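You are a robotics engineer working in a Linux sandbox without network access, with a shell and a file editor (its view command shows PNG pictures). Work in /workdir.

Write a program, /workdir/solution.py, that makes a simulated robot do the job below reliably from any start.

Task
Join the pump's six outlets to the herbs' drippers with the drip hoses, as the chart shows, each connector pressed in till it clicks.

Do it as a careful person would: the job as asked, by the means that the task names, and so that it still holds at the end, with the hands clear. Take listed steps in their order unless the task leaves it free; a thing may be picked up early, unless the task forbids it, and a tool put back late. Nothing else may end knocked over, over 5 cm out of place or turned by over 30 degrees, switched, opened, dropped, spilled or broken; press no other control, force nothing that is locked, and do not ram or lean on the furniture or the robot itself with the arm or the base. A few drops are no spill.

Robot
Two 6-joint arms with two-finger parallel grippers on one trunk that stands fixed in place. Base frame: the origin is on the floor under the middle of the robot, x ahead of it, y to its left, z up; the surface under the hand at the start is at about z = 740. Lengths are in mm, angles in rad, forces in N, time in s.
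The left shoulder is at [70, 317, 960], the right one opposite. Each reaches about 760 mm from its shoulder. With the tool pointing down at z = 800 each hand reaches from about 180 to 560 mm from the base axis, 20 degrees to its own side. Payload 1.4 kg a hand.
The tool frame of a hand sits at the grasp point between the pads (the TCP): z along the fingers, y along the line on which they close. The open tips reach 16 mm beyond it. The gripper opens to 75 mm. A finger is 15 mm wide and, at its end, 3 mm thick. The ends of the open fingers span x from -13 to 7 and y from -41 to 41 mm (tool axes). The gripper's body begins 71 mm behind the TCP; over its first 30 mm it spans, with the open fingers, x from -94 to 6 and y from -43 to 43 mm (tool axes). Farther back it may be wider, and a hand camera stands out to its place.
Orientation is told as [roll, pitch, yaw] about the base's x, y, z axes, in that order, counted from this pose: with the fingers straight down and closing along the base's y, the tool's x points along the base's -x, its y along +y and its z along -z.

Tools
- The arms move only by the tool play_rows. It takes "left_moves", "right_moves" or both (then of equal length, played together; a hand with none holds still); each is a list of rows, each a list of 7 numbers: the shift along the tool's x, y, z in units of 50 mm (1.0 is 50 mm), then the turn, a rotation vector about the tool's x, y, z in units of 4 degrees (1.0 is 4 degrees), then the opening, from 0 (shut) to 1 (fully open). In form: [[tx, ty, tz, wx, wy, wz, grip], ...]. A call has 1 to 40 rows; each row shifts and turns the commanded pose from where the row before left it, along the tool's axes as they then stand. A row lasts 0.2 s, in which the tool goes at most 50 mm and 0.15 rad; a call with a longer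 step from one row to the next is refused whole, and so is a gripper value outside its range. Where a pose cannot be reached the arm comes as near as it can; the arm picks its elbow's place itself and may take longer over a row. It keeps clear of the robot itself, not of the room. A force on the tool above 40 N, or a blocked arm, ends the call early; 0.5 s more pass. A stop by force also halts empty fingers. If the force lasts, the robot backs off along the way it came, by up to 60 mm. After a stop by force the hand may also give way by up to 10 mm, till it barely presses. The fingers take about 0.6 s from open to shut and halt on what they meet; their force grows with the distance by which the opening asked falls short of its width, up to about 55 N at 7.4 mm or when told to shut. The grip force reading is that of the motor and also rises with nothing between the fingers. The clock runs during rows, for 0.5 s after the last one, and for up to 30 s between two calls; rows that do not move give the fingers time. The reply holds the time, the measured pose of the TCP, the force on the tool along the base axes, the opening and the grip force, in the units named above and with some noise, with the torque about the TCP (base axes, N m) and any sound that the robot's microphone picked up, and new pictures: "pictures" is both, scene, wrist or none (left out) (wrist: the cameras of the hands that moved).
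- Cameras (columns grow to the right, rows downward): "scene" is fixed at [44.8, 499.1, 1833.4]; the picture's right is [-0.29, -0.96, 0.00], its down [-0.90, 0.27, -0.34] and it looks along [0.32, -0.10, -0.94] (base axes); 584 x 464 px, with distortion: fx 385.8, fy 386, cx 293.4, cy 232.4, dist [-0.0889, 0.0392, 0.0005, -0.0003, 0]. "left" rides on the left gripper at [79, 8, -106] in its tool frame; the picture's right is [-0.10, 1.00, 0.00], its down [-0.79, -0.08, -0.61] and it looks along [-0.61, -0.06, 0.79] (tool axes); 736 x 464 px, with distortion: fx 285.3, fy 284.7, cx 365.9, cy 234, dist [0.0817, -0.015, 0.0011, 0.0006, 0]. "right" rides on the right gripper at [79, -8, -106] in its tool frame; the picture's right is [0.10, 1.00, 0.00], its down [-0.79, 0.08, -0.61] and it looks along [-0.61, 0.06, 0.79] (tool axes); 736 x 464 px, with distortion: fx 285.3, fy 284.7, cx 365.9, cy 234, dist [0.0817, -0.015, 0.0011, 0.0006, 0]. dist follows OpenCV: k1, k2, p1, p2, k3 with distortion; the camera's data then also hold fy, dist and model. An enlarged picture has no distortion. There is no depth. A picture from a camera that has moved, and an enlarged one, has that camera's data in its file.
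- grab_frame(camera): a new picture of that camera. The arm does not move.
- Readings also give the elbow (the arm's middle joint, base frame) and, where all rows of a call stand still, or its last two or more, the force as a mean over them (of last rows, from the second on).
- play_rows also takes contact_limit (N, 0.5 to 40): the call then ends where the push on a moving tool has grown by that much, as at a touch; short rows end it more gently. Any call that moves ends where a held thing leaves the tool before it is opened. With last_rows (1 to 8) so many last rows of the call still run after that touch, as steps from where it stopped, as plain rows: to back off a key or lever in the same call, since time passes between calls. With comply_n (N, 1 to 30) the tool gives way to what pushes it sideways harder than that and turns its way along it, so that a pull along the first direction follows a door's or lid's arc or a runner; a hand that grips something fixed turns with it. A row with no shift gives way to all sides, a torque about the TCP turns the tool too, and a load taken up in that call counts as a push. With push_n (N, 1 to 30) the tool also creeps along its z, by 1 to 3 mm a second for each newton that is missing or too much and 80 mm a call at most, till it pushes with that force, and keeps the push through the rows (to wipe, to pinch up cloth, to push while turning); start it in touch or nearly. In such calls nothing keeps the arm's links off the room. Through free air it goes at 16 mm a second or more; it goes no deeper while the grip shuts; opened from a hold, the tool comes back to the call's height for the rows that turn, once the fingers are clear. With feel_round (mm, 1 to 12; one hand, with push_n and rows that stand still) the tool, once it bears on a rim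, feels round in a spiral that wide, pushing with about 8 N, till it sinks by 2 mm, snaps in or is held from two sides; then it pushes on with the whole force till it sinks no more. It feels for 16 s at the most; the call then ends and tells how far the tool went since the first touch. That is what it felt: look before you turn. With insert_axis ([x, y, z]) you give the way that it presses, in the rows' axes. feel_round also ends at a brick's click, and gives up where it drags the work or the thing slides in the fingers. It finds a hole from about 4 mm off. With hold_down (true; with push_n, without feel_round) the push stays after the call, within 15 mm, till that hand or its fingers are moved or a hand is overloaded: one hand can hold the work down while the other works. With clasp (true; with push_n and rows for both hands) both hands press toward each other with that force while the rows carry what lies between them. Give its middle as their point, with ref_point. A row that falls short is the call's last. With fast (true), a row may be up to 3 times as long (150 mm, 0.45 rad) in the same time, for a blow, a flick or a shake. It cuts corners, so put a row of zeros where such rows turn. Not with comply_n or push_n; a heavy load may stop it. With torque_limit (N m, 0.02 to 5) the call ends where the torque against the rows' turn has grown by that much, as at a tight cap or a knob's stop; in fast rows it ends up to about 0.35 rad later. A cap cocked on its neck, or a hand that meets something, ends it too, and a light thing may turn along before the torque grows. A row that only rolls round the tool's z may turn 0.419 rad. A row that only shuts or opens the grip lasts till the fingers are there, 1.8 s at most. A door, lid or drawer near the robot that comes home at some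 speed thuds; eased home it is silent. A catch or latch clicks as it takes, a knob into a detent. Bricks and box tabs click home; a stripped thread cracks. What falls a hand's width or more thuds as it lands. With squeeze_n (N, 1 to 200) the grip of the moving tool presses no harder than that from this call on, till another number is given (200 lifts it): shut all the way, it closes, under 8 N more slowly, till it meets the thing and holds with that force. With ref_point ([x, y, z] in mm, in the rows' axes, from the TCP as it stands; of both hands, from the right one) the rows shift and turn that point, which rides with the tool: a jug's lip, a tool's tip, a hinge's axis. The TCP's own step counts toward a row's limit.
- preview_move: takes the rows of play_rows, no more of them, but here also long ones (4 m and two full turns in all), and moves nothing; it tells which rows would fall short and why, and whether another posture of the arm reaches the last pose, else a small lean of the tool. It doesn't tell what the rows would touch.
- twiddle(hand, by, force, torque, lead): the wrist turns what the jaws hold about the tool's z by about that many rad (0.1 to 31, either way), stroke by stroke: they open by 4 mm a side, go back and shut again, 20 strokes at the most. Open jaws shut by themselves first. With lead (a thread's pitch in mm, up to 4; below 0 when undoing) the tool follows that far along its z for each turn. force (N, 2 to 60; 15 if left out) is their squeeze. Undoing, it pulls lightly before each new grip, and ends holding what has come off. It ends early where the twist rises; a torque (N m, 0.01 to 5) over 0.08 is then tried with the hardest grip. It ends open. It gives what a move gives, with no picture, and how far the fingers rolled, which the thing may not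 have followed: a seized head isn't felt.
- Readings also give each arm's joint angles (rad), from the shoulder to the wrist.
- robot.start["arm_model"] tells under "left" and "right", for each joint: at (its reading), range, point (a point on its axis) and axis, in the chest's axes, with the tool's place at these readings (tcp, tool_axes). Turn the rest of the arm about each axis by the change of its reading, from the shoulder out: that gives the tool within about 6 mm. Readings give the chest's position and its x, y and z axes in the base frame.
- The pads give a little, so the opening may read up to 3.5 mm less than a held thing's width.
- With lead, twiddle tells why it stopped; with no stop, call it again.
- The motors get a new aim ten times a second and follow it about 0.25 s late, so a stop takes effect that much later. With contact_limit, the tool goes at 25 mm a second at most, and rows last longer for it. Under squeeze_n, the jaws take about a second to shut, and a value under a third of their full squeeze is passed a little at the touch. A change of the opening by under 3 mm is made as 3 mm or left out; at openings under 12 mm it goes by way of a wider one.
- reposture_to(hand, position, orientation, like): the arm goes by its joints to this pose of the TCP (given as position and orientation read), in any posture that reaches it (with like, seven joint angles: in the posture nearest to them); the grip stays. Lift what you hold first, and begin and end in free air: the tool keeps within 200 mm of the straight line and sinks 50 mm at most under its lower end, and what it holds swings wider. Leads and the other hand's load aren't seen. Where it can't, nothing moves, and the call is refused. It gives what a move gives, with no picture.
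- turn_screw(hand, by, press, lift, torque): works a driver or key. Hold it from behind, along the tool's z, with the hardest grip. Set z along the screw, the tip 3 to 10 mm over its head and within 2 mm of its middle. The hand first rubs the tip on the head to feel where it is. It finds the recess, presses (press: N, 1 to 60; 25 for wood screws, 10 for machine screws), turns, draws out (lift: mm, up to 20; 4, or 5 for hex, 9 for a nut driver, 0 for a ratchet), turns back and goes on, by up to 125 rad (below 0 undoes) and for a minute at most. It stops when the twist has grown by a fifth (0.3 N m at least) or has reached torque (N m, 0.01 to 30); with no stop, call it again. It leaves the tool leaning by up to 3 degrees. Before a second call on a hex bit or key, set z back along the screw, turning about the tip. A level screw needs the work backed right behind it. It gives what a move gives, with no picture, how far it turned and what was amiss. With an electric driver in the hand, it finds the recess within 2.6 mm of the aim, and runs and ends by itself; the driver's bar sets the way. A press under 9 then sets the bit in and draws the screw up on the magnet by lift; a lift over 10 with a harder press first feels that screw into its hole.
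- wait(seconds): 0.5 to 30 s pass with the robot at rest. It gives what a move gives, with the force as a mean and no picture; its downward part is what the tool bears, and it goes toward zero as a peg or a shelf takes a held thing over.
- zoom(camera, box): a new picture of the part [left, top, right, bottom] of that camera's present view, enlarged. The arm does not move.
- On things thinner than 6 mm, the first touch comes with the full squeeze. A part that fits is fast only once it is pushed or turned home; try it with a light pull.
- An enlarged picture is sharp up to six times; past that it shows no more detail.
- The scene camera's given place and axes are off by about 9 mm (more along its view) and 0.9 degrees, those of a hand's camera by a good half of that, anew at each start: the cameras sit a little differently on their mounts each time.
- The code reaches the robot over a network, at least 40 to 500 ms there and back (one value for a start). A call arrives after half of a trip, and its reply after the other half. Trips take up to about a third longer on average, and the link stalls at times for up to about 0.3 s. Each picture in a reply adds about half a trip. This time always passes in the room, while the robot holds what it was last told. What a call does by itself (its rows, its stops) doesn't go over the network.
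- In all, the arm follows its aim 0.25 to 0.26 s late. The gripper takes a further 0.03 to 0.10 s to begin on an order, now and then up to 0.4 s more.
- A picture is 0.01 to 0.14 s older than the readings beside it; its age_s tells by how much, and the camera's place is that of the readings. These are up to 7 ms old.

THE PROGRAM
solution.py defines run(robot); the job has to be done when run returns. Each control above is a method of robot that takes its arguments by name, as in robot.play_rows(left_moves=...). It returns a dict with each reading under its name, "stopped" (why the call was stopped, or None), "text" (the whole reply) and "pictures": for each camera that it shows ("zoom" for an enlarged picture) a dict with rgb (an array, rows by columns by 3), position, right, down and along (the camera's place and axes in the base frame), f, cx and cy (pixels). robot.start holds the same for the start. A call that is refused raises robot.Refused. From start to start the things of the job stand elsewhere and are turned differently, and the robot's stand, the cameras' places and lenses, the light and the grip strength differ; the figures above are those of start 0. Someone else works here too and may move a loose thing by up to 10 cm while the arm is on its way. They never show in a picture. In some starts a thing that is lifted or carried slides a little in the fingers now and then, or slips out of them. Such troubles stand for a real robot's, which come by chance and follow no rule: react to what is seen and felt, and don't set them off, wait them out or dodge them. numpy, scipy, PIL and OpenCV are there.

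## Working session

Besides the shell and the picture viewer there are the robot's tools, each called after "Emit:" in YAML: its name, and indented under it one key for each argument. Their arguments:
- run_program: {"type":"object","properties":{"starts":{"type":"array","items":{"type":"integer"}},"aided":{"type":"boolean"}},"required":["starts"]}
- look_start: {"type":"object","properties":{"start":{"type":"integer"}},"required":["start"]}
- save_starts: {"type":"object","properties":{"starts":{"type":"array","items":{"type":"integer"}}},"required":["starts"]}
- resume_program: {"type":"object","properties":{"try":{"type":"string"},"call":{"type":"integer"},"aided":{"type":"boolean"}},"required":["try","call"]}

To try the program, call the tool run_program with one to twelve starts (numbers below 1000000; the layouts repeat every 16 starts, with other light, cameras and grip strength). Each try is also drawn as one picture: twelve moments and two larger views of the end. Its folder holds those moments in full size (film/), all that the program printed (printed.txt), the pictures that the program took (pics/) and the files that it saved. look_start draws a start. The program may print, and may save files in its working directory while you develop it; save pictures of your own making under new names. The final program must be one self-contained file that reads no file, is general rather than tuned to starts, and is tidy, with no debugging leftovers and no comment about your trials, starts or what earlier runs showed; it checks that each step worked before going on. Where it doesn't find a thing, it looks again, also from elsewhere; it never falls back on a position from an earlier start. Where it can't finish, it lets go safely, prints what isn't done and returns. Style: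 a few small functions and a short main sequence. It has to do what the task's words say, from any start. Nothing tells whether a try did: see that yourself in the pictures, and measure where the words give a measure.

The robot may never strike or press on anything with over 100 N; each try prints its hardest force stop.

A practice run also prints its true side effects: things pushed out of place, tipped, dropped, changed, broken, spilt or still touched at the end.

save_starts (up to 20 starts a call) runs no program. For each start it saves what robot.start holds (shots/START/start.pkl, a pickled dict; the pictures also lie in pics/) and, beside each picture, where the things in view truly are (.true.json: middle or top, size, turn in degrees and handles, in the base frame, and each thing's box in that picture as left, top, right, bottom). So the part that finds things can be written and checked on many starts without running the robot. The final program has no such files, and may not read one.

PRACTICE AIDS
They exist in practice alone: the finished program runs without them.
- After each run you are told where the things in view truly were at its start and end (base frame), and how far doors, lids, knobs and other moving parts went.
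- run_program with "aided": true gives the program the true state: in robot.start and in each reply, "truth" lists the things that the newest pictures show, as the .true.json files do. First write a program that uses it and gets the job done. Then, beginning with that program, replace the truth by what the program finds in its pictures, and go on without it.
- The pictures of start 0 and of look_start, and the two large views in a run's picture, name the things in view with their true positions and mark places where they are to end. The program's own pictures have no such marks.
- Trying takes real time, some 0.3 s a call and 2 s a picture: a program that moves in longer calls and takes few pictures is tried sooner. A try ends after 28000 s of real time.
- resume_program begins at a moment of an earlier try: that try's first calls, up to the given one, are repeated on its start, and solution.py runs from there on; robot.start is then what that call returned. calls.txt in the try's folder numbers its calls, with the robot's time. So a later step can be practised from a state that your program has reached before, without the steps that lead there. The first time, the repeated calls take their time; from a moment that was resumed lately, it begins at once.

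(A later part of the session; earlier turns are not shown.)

```bash
cd /workdir; ls; wc -l dev/*.py solution.py
```

```text
dev
fin.sh
fl.sh
lg.sh
mk.sh
pics
runs
shots
solution.py
start0
tmp
tr.sh
   269 dev/arm.py
    80 dev/arm_old.py
    25 dev/ba0.py
   204 dev/con.py
    15 dev/cp.py
    63 dev/dbg.py
    29 dev/e1.py
    28 dev/e10.py
    25 dev/e11.py
    30 dev/e12.py
    14 dev/e13.py
    15 dev/e14.py
    26 dev/e15.py
    15 dev/e16.py
    33 dev/e17.py
    13 dev/e18.py
    12 dev/e19.py
    19 dev/e2.py
    21 dev/e3.py
    20 dev/e4.py
    27 dev/e5.py
    16 dev/e6.py
    16 dev/e7.py
    14 dev/e8.py
    26 dev/e9.py
     7 dev/ed.py
   617 dev/job.py
    30 dev/kin.py
    20 dev/lint.py
    10 dev/mont.py
     9 dev/off.py
    16 dev/res.py
    11 dev/seat.py
   305 dev/sk.py
     8 dev/t1.py
    10 dev/t10.py
    10 dev/t11.py
    19 dev/t12.py
    27 dev/t13.py
    19 dev/t14.py
    27 dev/t15.py
     8 dev/t16.py
    19 dev/t17.py
    13 dev/t18.py
     9 dev/t19.py
    12 dev/t2.py
    13 dev/t20.py
    11 dev/t21.py
     7 dev/t22.py
    20 dev/t23.py
    16 dev/t24.py
    18 dev/t25.py
     8 dev/t26.py
    17 dev/t27.py
    28 dev/t28.py
     7 dev/t29.py
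     9 dev/t3.py
     8 dev/t30.py
    16 dev/t31.py
    12 dev/t32.py
    10 dev/t33.py
    13 dev/t34.py
     7 dev/t35.py
    11 dev/t36.py
    14 dev/t4.py
    11 dev/t40.py
    14 dev/t41.py
    21 dev/t42.py
    14 dev/t43.py
    10 dev/t44.py
    20 dev/t5.py
    28 dev/t50.py
    26 dev/t51.py
    13 dev/t52.py
    17 dev/t53.py
    26 dev/t54.py
     7 dev/t6.py
    12 dev/t7.py
     5 dev/t8.py
    12 dev/t9.py
    10 dev/t_ik.py
    13 dev/t_tip.py
   145 dev/tray.py
    32 dev/util.py
    58 dev/vis.py
  1661 solution.py
  4661 total
```

```bash
cd /workdir; cat dev/job.py
```

```text
# ---- The job

class Planter:
    """The tray with the pump and the pots, the chart behind it, and how far the job has got.

    The bench is the part of the table on its right that both hands reach.
    """

    def __init__(self):
        self.p = self.R = self.origin = self.flat = self.bench = self.colours = None
        self.pairs, self.mouths, self.plugged, self.clicked, self.caught = [], {}, {}, set(), []
        self.corner = np.array([180, -210, 0])

    def find(self, left):
        """Find the pump, read the chart and note all sockets; looks from other places as long as that fails."""
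        left.g = 75
        for x, y in ((230, 330), (290, 260), (230, 400), (215, 270), (300, 370)):
            if self.locate(left, np.array([x, y, 1010]), -15) and self.locate(left, self.spot(30, (y - 330) / 3, 190), -10):
                if self.read(left) and self.survey_all(left):
                    self.bench = self.spot(30, -400, 0)
                    self.bench[0] = np.clip(self.bench[0], 330, 370)
                    return
                left.rise(240)
        raise Trouble('the pump or its chart is not to be seen')

    def locate(self, left, p, tilt):
        left.line(p, ori(0, tilt))
        view = left.look()
        p, R = find_pump(view)
        fits = [fit_planter(view, p + shift * R[:, 1], R) for shift in (0, -40, 40)]
        self.p, self.R, agreed = max(fits, key=lambda fit: len(fit[2]))
        LOG('pump', self.p, np.degrees(rlog(self.R)), [fit[2] for fit in fits])  #D
        self.origin, self.flat = above(self.p, 0), rv(np.radians(heading(self.R[:, 0])) * UP)
        self.colours = dripper_colours(view, self.p, self.R)
        return len(agreed) >= 8

    def read(self, left):
        left.line(self.spot(40, 0, 240), ori(0, -32))
        self.pairs = read_chart(left.look(), self.p, self.R, self.colours)
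        return bool(self.pairs)

    def survey(self, left, socket, wish):
        """Note where the socket's mouth seems to be for a hand that is about to plug it, at a yaw near the one wished."""
        mouth = self.p + self.R @ SOCKETS[socket]
        yaw = max(wish + np.arange(-50, 51, 5),
                  key=lambda yaw: min(left.room(mouth + 100 * UP, ori(yaw, -SLANT)), 20) - abs(yaw - wish) / 100)
        R = ori(yaw, -SLANT)
        over = [(above(left.p, 240), left.R), (above(mouth, 240), R)] if socket < 7 else []
        left.route(*over, (mouth + 38 * UP, R))
        self.p, self.R, agreed = fit_planter(left.look(), self.p, self.R)
        LOG('survey', socket, yaw, self.p + self.R @ SOCKETS[socket] - mouth, np.degrees(rlog(self.R)), agreed)  #D
        self.mouths[socket] = self.p + self.R @ SOCKETS[socket], self.R, yaw
        return len(agreed) >= 2

    def survey_all(self, left):
        wishes = [(a, np.clip(heading(self.flat @ (SOCKETS[b] - SOCKETS[a])), -50, 50)) for a, b in self.pairs]
        return all(self.survey(left, *wish) for wish in wishes + [(dripper, -20) for _, dripper in self.pairs])

    def follow(self, left, socket):
        """Look from over a socket whether the planter has been moved, and correct the places of all sockets if so."""
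        mouth, R, yaw = self.mouths[socket]
        left.line(mouth + 90 * UP, ori(yaw, -SLANT))
        view, p = left.look(), mouth - R @ SOCKETS[socket]
        fits = [fit_planter(view, p + R @ [x, y, 0], R) for x, y in product((0, -28, 28, -56, 56), repeat=2)]
        q, S, agreed = max(fits, key=lambda fit: len(fit[2]) - np.linalg.norm(fit[0] - p) / 35)
        LOG('follow', socket, q + S @ SOCKETS[socket] - mouth, np.degrees(rlog(S @ R.T)), agreed, [len(fit[2]) for fit in fits])  #D
        if len(agreed) >= 4 and np.linalg.norm((q + S @ SOCKETS[socket] - mouth)[:2]) > 8:
            self.mouths = {k: (q + S @ R.T @ (m - p), S @ R.T @ M, turn) for k, (m, M, turn) in self.mouths.items()}

    def spot(self, back, left, height):
        return self.origin + self.flat @ [back, left, height]

    def local(self, P):
        return (P - self.origin) @ self.flat

    def beside(self, P):
        return abs(self.local(P)[1]) > 205

    def near_bench(self, hand):
        """Spots on which this hand can lay a connector for the right hand to take by its pin."""
        xs = (30, 0, -30) if hand.name == 'left' else (75, 100)
        return [self.bench + [x, y, 0] for y in range(-50, 60, 20) for x in xs]

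    def behind_bench(self):
        """Spots on which the right hand can lay a hose out of the way."""
        return [self.bench + [x, y, 0] for x in (150, 190) for y in range(-120, 81, 20)]

    def room(self, p, R):
        """How far a hand in this pose stays from the pots and the chart."""
        back, left, height = self.local(p + BULK @ R.T).T
        pots = np.maximum(np.abs(left) - 205, height - np.interp(back, [-110, -20, 60, 150, 230], [0, 90, 110, 110, 0]))
        back, left = back - min(self.corner[0], 180), left - self.corner[1]
        chart = np.maximum(np.abs(left - 205) - 205, height - np.interp(back, [-30, 160, 270], [0, 255, 0]))
        return min(pots.min(), chart.min())


def scan(hand, spot, yaw, tilt):
    """Enlarged picture of the table round the spot."""
    hand.g, R = 0, ori(yaw, tilt)
    places = [spot + height * (UP - 0.36 * toward(yaw)) for height in (280, 240, 200)]
    hand.line(max(places, key=lambda p: min(hand.margin(p, R), 0.03)), R)
    return hand.zoom(spot, 170)


def ease(hand, planter, p, R):
    """Above 0 where the hand can come down into this pose; 0.3 where it does so with room to spare."""
    return min(hand.margin(p, R), hand.margin(p + 70 * UP, R), hand.room(p, R) / 100 - 0.05, planter.room(p, R) / 100 - 0.05, 0.3)


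def hoist(hand, planter, goal):
    """Lift a hanging hose off the table, or clear of the planter, on the way to the goal."""
    if planter.local(hand.p)[1] < -230:
        hand.rise(330)
    else:
        hand.rise(240)
        azimuths = np.linspace(heading(hand.p - hand.base), heading(goal - hand.base), 5)
        hand.route(*((hand.base + 350 * toward(azimuth) + 380 * UP, ori(azimuth, -85)) for azimuth in azimuths))


def lay_down(hand, planter, spots):
    """Lay the hose that hangs from the hand on the first of these spots that is within reach."""
    axis = hand.held[1]
    yaw = -75 if axis[0] < 0 else 60 if hand.name == 'left' else 15 + chance(30)
    p, R = max(((spot + 14 * UP, ori(yaw, tilt)) for spot, tilt in product(spots, (-45, -30, -10, 10, 30))),
               key=lambda o: min(ease(hand, planter, *o), 0.15) - abs(o[1][2] @ axis) / 50)
    p = p - UP * min(R[2] @ part for part in (CORNER, hand.held[0] + 11 * axis, hand.held[0] - 32 * axis))
    hoist(hand, planter, p)
    hand.route((above(p + 80 * toward(heading(R @ axis)), 330), R), (p + 100 * UP, R), (p + 40 * UP, R), step=25)
    touch_down(hand, p + 18 * UP, R, 18)
    hand.grip(40)
    hand.route((p + 100 * UP, R), (above(p, 300), R))


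def withdraw(hand):
    """Let go and draw the fingers back, or another way where there is no room behind."""
    hand.grip(max(hand.g, 26))
    ways = [hand.p + 40 * UP + way for way in (-50 * hand.R[:, 2], [20, 0, 0], [0, 40 * np.sign(hand.base[1]), -20])]
    for p in sorted(ways, key=lambda p: -min(hand.room(p, hand.R), 100 * hand.margin(p, hand.R), 8)):
        with suppress(Trouble):
            hand.line(p, step=20)
            break


def park(hand):
    """Move a hand up and out of the other's way."""
    azimuth = 45 if hand.name == 'left' else -10
    hand.route((above(hand.p, max(hand.p[2] - TABLE, 280)), hand.R),
               (above(hand.base + 270 * toward(azimuth), 320), ori(azimuth, -35)))


def lift_any(hand, planter, view, connectors):
    """Pick up the connector that is easiest to take by its body or by its collar."""
    def merit(option):
        opening, face, axis, tilt, sense, back = option
        spots = (face - back * axis + side * (opening / 2 + 1) * np.cross(axis, UP) for side in (1, -1))
        clutter = sum(litter(view, P, opening / 4, (face, axis)) for P in spots) / 2
        effort = back / 250 + abs(tilt + 10) / 1000 + np.linalg.norm(face - hand.base) / 2000
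        liking = sense * (0.05 if hand.name == 'left' else -0.05) + chance(0.03)
        return ease(hand, planter, *waist_pose(*option[1:])) - clutter - effort + liking
    grasps = product(connectors, (-45, -30, -10, 10, 25), ((28, 1, 12), (28, -1, 12), (16, -1, 38)))
    pick_waist(hand, *max(((opening, *c, tilt, sense, back) for c, tilt, (opening, sense, back) in grasps), key=merit))


def by_distance(connectors, P):
    return sorted(connectors, key=lambda c: np.linalg.norm(c[0] - P))


def by_litter(view, spots):
    return sorted(spots, key=lambda P: litter(view, P, 45) + chance(0.005))


def curls_left(face, axis, connectors):
    """Whether the nearest other connector lies to the left of this one's hose."""
    return any(np.cross(other - face, axis)[2] > 0 for other, _ in by_distance(connectors, face)[1:2])


def find_caught(planter, view):
    """Note where the chart's corner stands; gives the ends of a hose that is caught in the chart and would drag it along."""
    corner, connectors = chart_corner(view, planter.spot(*planter.corner), planter.flat, 100), find_lying(view, planter.beside)
    if corner is not None and connectors:
        nearest = by_distance(connectors, corner)[0][0]
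        planter.corner = planter.local(above(view.on_table(corner - view.pos, nearest[2] - TABLE - 7), 0))
        for face, axis in connectors:
            if runs_under(view, face, axis, corner, planter.flat):
                return by_distance(connectors, face)[:2]
    return []


def search(right, left, planter, vary):
    """Look for loose connectors on both sides of the planter; gives the hand that sees some, its picture and them."""
    sides = {right: [(planter.bench + [x, 0, 0], 10, tilt) for x, tilt in ((20, -15), (160, -15), (-30, -4))],
             left: [(planter.spot(110, 430, 0), 50, -15), (planter.spot(30, 380, 0), 50, -4)]}
    for hand, other in ((right, left), (left, right)):
        park(other)
        for spot, yaw, tilt in sides[hand]:
            view = scan(hand, spot, yaw + vary * (chance(40) - 20), tilt)
            connectors = [c for c in find_lying(view, planter.beside)
                          if all(np.linalg.norm(c[0] - end) > 28 for end, _ in planter.caught)]
            for c in connectors: LOG('lying', c, litter(view, c[0] + 16 * c[1], 13, c)); DRAW(view, *c)  #D
            if connectors:
                return hand, view, connectors
    raise Trouble('no loose hose is to be seen')


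def take_first_end(right, planter, view, candidates, connectors):
    """Try the connectors whose pins are clear and within reach, the easiest first."""
    def merit(option):
        face, axis, tilt = option
        return ease(right, planter, *pin_pose(*option)) - 10 * litter_at_pin(view, face, axis) - (tilt + 32) / 100
    options = [max(((*c, tilt) for tilt in (-32, -24)), key=merit) for c in candidates]
    for option in sorted(options, key=lambda option: chance(0.05) - merit(option)):
        LOG('option', option, merit(option))  #D
        if merit(option) > 0.07 and not right.held:
            right.curl = curls_left(*option[:2], connectors)
            pick_pin(right, *option)


def fetch(right, left, planter, vary):
    """Get one end of a loose hose into the right hand, or move a hose so that this can be done next."""
    hand, view, connectors = search(right, left, planter, vary)
    in_the_way = [c for c in connectors if hand is right and c[0][0] < planter.bench[0] + 70]
    spots = planter.near_bench(hand)
    if len(in_the_way) > 2:
        spots = planter.behind_bench()
    elif hand is right and not vary:
        take_first_end(right, planter, view, in_the_way or connectors, connectors)
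    if not right.held:
        lift_any(hand, planter, view, in_the_way or connectors)
        lay_down(hand, planter, by_litter(view, spots) if hand is right else spots)


def meeting(right, left, end, vary=False):
    """Pose in which the right hand holds out a connector whose hose leads to the given place."""
    face, axis = right.held

    def pose(yaw, slope, distance):
        R = ori(yaw, slope - np.degrees(np.arctan2(axis[0], axis[2])))
        return above(end, 190) - distance * toward(yaw) - R @ face, R

    def merit(option):
        _, slope, distance = option
        p, R = pose(*option)
        q, S = rear_pose(p + R @ face, R @ axis, R[:, 1])
        reach = min(right.margin(p, R), left.margin(q, S), left.margin(q - 70 * S @ [-0.3, 0, 1], S) + 0.05)
        liking = vary * chance(0.15) - abs(distance - 170) / 1000 - abs(slope - 40) / 500
        return min(reach, right.room(p, R) / 100, 0.18) + liking
    return pose(*max(product(range(50, 111, 5), (30, 40, 50), range(110, 211, 20)), key=merit))


def pass_first_end(right, left, planter):
    """The right hand lifts the hose and gives its end to the left hand."""
    p, R = meeting(right, left, planter.bench + [70, 150, 0])
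    right.rise(140)
    hoist(right, planter, p)
    right.route((p + [0, -130, 120], ori(50, -50)), (p + [0, -80, 50], ori(55, -65)), (p, R))
    hand_over(right, left)


def landing(right, left, planter, view, vary):
    """Poses in which the left hand lets the hose's free end down on a clear part of the table and drags it flat."""
    def drags(spot, yaw):
        way = (45, 120), (120, 105), (145, 115), (170, 125)
        return [(above(spot + drag * toward(yaw), height), ori(yaw, 35)) for drag, height in way]

    def merit(option):
        spot, yaw = option
        end, nearest = spot + [25, 25, 7], spot + [-20 - 35 * vary, 25, 7]
        room = min(min(left.margin(*pose), planter.room(*pose) / 100 - 0.08) for pose in drags(spot, yaw))
        grasp = ease(right, planter, *pin_pose(nearest, -toward(yaw), -32)) / 2
        return (3 * min(room, grasp, planter.local(nearest)[0] / 100 + 0.75, 0.1)
                - 4 * litter(view, end, 65) - abs(yaw - 45) / 800 - (spot - planter.bench)[1] / 2000 + chance(0.02))
    spots = [planter.bench + [x, y, 0] for x in range(-75, 50, 15) for y in range(-90, 100, 20)]
    spot, yaw = max(product(spots, (35, 45, 55, 65)), key=merit)
    LOG('landing', (spot, yaw), right.curl)  #D
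    if right.curl:
        descent = [(above(spot, 325), ori(0, -30)), (above(spot, 300), ori(0, -30)), (above(spot, 195), ori(yaw, 35))]
    else:
        descent = [(above(spot + [0, 50, 0], height), ori(turn, -SLANT)) for height, turn in ((330, 0), (325, -50), (160, -50))]
    return descent + drags(spot, yaw)


def free_end(before, view, where):
    """The connector that has come to lie on the table between two pictures; None unless it is beyond doubt."""
    others = find_lying(before, where)
    new = [c for c in find_lying(view, where) if has_changed(before, view, *c)]
    for c in new: LOG('seen', c, litter(view, c[0] + 16 * c[1], 13, c), [(int(np.linalg.norm(o[0] - c[0])), int(has_changed(before, view, *o))) for o in others]); DRAW(view, *c)  #D
    if len(new) == 1 and all(np.linalg.norm(c[0] - new[0][0]) > (110 if has_changed(before, view, *c) else 36) for c in others):
        return new[0]
    return None


def let_down(left, planter):
    """Pose in which the left hand holds the hose lower, so that its free end lies flatter and farther out."""
    def merit(p):
        return min(100 * left.margin(p, left.R), planter.room(p, left.R), 20) - np.linalg.norm(p - start) / 100
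    start = above(left.p, max(left.p[2] - TABLE - 35, 50))
    return max((start + [x, y, 0] for x in (0, -15, 15) for y in (0, -15, -30)), key=merit), left.R


def drag_on(right, left, planter, face):
    """Pose to which the left hand pulls the hose, so that its free end follows to where the right hand can take it."""
    def pose(pull, way, yaw, tilt):
        return above(face + (TAUT + pull) * toward(way), 125), ori(yaw, tilt)

    def room(p, R):
        return min(left.margin(p, R), planter.room(p, R) / 100 - 0.08, -planter.local(p)[1] / 100 - 2.45)

    def merit(option):
        pull, way, yaw, tilt = option
        grasp = pin_pose(above(face + pull * toward(way), 7), -toward(way), -32)
        return min(room(*pose(*option)), ease(right, planter, *grasp) / 2, 0.1) - (pull + abs(yaw - way)) / 5000 + tilt / 2000
    options = [o for o in product((25, 50, 75, 100), range(0, 90, 5), (25, 45, 65), (35, 20)) if room(*pose(*o)) > 0]
    return pose(*max(options, key=merit)) if options else let_down(left, planter)


def lead(left, face, axis):
    """How far a lying connector reaches out from under the left hand."""
    return (face - left.p)[:2] @ axis[:2]


def pick_if_clear(right, left, face, axis):
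    """Look closer at the free end, and pick it up if it lies flat and the left hand leaves room."""
    right.g, (p, R) = 26, pin_pose(face, axis, -32)
    right.line(p + 70 * UP, R)
    face, axis = track(right, face, axis, 35, 0.2)
    LOG('lead', lead(left, face, axis), axis[2])  #D
    if lead(left, face, axis) > 24 and axis[2] > -0.3:
        pick_pin(right, face, axis, -32)


def take_second_end(right, left, planter, vary):
    """The left hand lets the other end down on the table, and the right hand picks it up."""
    right.g, middle = 0, planter.bench + [0, -45, 0]
    lookout = above(middle - 175 * toward(68), 230), ori(68, -35)
    right.line(*lookout)
    hoist(left, planter, middle)
    left.line(above(planter.bench + [0, 60, 0], 330))
    before = right.zoom(middle, 130)
    poses = landing(right, left, planter, before, vary)
    right.curl = not right.curl
    left.route(*poses[:-3], step=15)
    drags = poses[-3:]
    for least_lead, least_ease in [(65, 0.05)] * 2 + [(35, 0.05)] + [(35, -0.03)] * 3:
        left.line(*drags.pop(0), step=15)
        view = right.zoom(middle, 130)
        end = free_end(before, view, lambda P: (P - left.p)[:2] @ left.R[:2, 0] > 15)
        awkward = end and (litter_at_pin(view, *end) > 0.03 or ease(right, planter, *pin_pose(*end, -32)) < least_ease)
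        if end and not awkward and lead(left, *end) > least_lead:
            pick_if_clear(right, left, *end)
            if right.held:
                return
            right.g, drags = 0, []
            right.line(*lookout)
        drags = drags or [drag_on(right, left, planter, end[0]) if awkward else let_down(left, planter)]
    raise Trouble('the second end does not lie free')


def lift_both_ends(right, left, planter):
    """The right hand makes way, and the left one turns so that the hose will not wind round its pin; then both rise."""
    def merit(p):
        apart = min(np.linalg.norm((p - left.p)[:2]), 125)
        return min(ease(right, planter, p, right.R), 0.05) + apart / 400 - np.linalg.norm(p - right.p) / 1000
    start = above(right.p, max(right.p[2] - TABLE, 40))
    right.line(max((start + way * toward(yaw) for way in (0, 30, 60, 90) for yaw in range(180, 301, 20)), key=merit), step=20)
    left.route((above(left.p, 125), left.R), (above(right.p + [20, 105, 0], 240), ori(-60, -SLANT)))
    together({left: (left.p + [0, 70, 0], left.R), right: (above(right.p, 190), right.R)})


def plug_in(left, planter, socket, failures):
    """Press the held connector into the socket and let go of it; without a click, look whether it stands there."""
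    if failures:
        planter.follow(left, socket)
    push = find_hole(left, *planter.mouths[socket])
    face, axis = left.to_base(*left.held)[0] - 3 * UP, -push.up
    with suppress(Trouble):
        seat(left, push, planter.mouths[socket][0])
    with suppress(Trouble):
        left.grip(22)
    if 'snap' in left.heard:
        planter.clicked.add(socket)
    else:
        LOG('NOCLICK', socket)  #D
        track(left, face, axis, 5)
    planter.plugged[socket] = face, axis, left.R[:, 1]
    left.line(left.p + 50 * UP, step=15)
    left.rise(270)


def plug_first_end(right, left, planter, socket, failures):
    """The right hand keeps the rest of the hose out of the way, differently after each failure."""
    if right.p[2] < TABLE + 120:
        lift_both_ends(right, left, planter)
    mouth, _, yaw = planter.mouths[socket]
    p, R = meeting(right, left, mouth)
    together({left: (above(mouth, 220), ori(yaw, -SLANT)), right: (p + ([0, 0, 0], [0, 0, 70], [-30, 25, 10])[failures % 3], R)})
    plug_in(left, planter, socket, failures)


def pass_second_end(right, left, planter, socket, failures):
    """The right hand gives the other end to the left hand, from a different place after each failure."""
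    if failures:
        right.line(*meeting(right, left, planter.mouths[socket][0], vary=True))
    hand_over(right, left)


def plug_second_end(right, left, planter, socket, failures):
    mouth, _, yaw = planter.mouths[socket]
    park(right)
    left.route((left.p + 50 * UP, ori(heading(-left.R[:, 0]), -10)), (above(mouth, 240), ori(yaw, -SLANT)))
    plug_in(left, planter, socket, failures)


def unplug(left, planter, socket):
    """Take a hose back into the hand after its other end has slipped away."""
    face, axis, side = planter.plugged[socket]
    p, R = rear_pose(face, axis, side)
    left.line(above(p - 100 * R[:, 2], 270), R)
    take_rear(left, face, axis, side)
    pull_out(left, -axis)
    del planter.plugged[socket]
    planter.clicked.discard(socket)


def watch_chart(left, planter, corner, reach):
    """The left camera's picture of the chart's corner, and where the corner stands."""
    view = left.zoom(corner, 30 + reach)
    corner = chart_corner(view, corner, planter.flat, reach)
    if corner is None:
        raise Trouble("the chart's corner is not to be seen")
    return view, corner


def approach_chart(left, planter):
    """Bring the left hand over the chart's corner, looking again on the way; gives the corner's place."""
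    left.g, corner, R = 0, planter.spot(*planter.corner), ori(heading(planter.flat[:, 0]), -15)
    left.line(corner + planter.flat @ [-60, 0, 270], R)
    for place, reach in (([-60, 0, 190], 70), ([-10, 0, 130], 25)):
        left.line(corner + planter.flat @ place, R)
        _, corner = watch_chart(left, planter, corner, reach)
    return corner


def steady_chart(left, planter, view, corner):
    """Set the left fingers against the chart's right edge, just behind and above its corner."""
    def pose(*place):
        return corner + planter.flat @ place - R @ CORNER, R
    R = ori(heading(planter.flat[:, 0]) + 15, -46)
    left.route(pose(10, -25, 130), pose(45, -25, 100), step=15)
    floor = touch_down(left, *pose(45, -25, 25), 45) + R[2] @ CORNER
    corner = view.on_table(corner - view.pos, floor - TABLE)
    left.route(pose(40, -25, 20), pose(30, -20, 20), pose(30, 0, 20), step=5)


def work_loose(right, left, planter, pivot):
    """Rock the held hose sideways out of the chart's foot under a moderate pull, while the left hand steadies the chart."""
    def pose(swing):
        return above(pivot + length * toward(heading(planter.flat[:, 0]) - 90 + swing), 35), ori(80, -45)
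    length = 180
    right.line(*pose(0), step=20)
    rest = approach_chart(left, planter)
    for length in range(190, 370, 10):
        right.line(*pose(0))
        view, corner = watch_chart(left, planter, rest, 30)
        if np.linalg.norm(corner - rest) > 3:
            break
    else:
        return
    steady_chart(left, planter, view, corner)
    SCN(left.robot)  #D
    for _ in range(80):
        lag = (right.pm - right.p) @ planter.flat[:, 1]
        LOG('loose', length, lag, right.force); left.zoom(corner, 70)  #D
        if length > 345 and lag < 4:
            return
        length += np.clip(1.5 * (22 - lag), -10, 25)
        right.route(*map(pose, (0, -10, -20, -10, 0, 8, 0) if lag > 12 else (0,)), step=20)
    raise Trouble('a hose does not come out of the chart')


def free_caught(right, left, planter, view):
    """Take the caught hose by the end that comes from behind the chart, work it loose and lay it aside."""
    face, axis = min(planter.caught, key=lambda c: planter.local(c[0])[1])
    with suppress(Trouble):
        pick_waist(right, 28, face, axis, -32, -1, 12)
        work_loose(right, left, planter, planter.spot(*planter.corner) + right.pm - face)
        withdraw(left)
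        park(left)
        lay_down(right, planter, by_litter(view, planter.behind_bench()))
    if right.held:
        with suppress(Trouble):
            right.line(above(right.pm + 50 * planter.flat[:, 1], 28))
    for hand in (right, left):
        withdraw(hand)
        park(hand)


def clear_chart(right, left, planter):
    """See to it that no hose is caught in the chart."""
    for tries_left in (3, 2, 1, 0):
        view = scan(right, planter.bench + [20, 0, 0], 10, -15)
        planter.caught = find_caught(planter, view)
        STATE(left, right, planter); SCN(left.robot); LOG('CAUGHT', planter.caught, planter.corner)  #D
        if not planter.caught or not tries_left:
            break
        free_caught(right, left, planter, view)


def recover(right, left, planter, tethered, afresh):
    """Move the empty hands clear; to go back a step, let go of one end of the hose too."""
    if right.held and left.held and (afresh or right.part == 'waist'):
        with suppress(Trouble):
            left.rise(right.p[2] - TABLE + 130)
        right.grip(26)
        afresh = False
    elif left.held and not right.held and left.p[2] > right.p[2]:
        with suppress(Trouble):
            left.rise(260)
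    for hand in (right, left):
        if not hand.held or afresh and tethered:
            withdraw(hand)
            park(hand)
    for hand in (right, left):
        if hand.held and (afresh or hand.part == 'waist'):
            lay_down(hand, planter, planter.near_bench(hand))


def advance(right, left, planter, outlet, dripper, failures):
    """Take the next step toward joining the outlet and the dripper."""
    if dripper not in planter.plugged:
        if left.held and right.held:
            plug_first_end(right, left, planter, dripper, failures)
        elif left.held:
            take_second_end(right, left, planter, vary=failures > 0)
        elif right.held:
            pass_first_end(right, left, planter)
        else:
            fetch(right, left, planter, vary=failures % 2)
    elif left.held:
        plug_second_end(right, left, planter, outlet, failures)
    elif right.held:
        pass_second_end(right, left, planter, dripper, failures)
    else:
        unplug(left, planter, dripper)


def join(right, left, planter, outlet, dripper):
    """Join the outlet and the dripper with a hose, trying again where a step fails."""
    steps = failures = 0
    while steps < 48 or dripper in planter.plugged:
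        steps += 1
        try:
            if failures:
                tethered = dripper in planter.plugged
                recover(right, left, planter, tethered, afresh=failures % (6 if tethered else 3) == 0)
            if outlet in planter.plugged:
                SCN(left.robot); LOG('JOINED', outlet, dripper)  #D
                return
            advance(right, left, planter, outlet, dripper, failures)
            failures = 0
        except (Trouble, ValueError, left.robot.Refused):
            LOG('TROUBLE', WHAT(), WHERE()); SCN(left.robot)  #D
            failures += 1
            if failures > 9:
                raise
    raise Trouble('a hose takes too many steps')


def look_round(right, left, planter):
    """Calibrate the hand cameras, read the chart and find all sockets."""
    calibrate(right, [(np.array([300 + 25 * (k % 3), -80 - 25 * k, 930]), ori(10, 0)) for k in range(7)])
    calibrate(left, [(np.array([300 - 25 * (k % 3), 560 + 14 * k, 930]), ori(35, 0)) for k in range(7)])
    planter.find(left)
    park(left)


def finish(right, left, planter):
    """Let go of what the hands still hold and move them clear."""
    for _ in range(3):
        with suppress(Trouble):
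            if left.held or right.held:
                recover(right, left, planter, tethered=len(planter.plugged) % 2, afresh=True)
            park(right)
            park(left)
            break


def report(planter):
    """Print what is not done."""
    if not planter.pairs:
        print('No outlet is joined to its dripper.')
    if planter.caught:
        print('One hose is caught in the chart and was left there.')
    for outlet, dripper in sorted(planter.pairs):
        if outlet not in planter.plugged:
            print(f'Outlet {outlet + 1} is not joined to its dripper.')
        elif not {outlet, dripper} <= planter.clicked:
            print(f'Outlet {outlet + 1} is joined, but one of its two clicks was not heard.')


def run(robot):
    right, left, planter = Arm(robot, 'right'), Arm(robot, 'left'), Planter()
    right.other, left.other = left, right
    for _ in range(2):
        try:
            if not planter.plugged:
                look_round(right, left, planter)
                clear_chart(right, left, planter)
            for pot in ORDER:
                join(right, left, planter, *planter.pairs[pot])
            break
        except (Trouble, ValueError, robot.Refused) as trouble:
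            print(f'A step has failed: {trouble}.')
        finally:
            finish(right, left, planter)
    report(planter)
```

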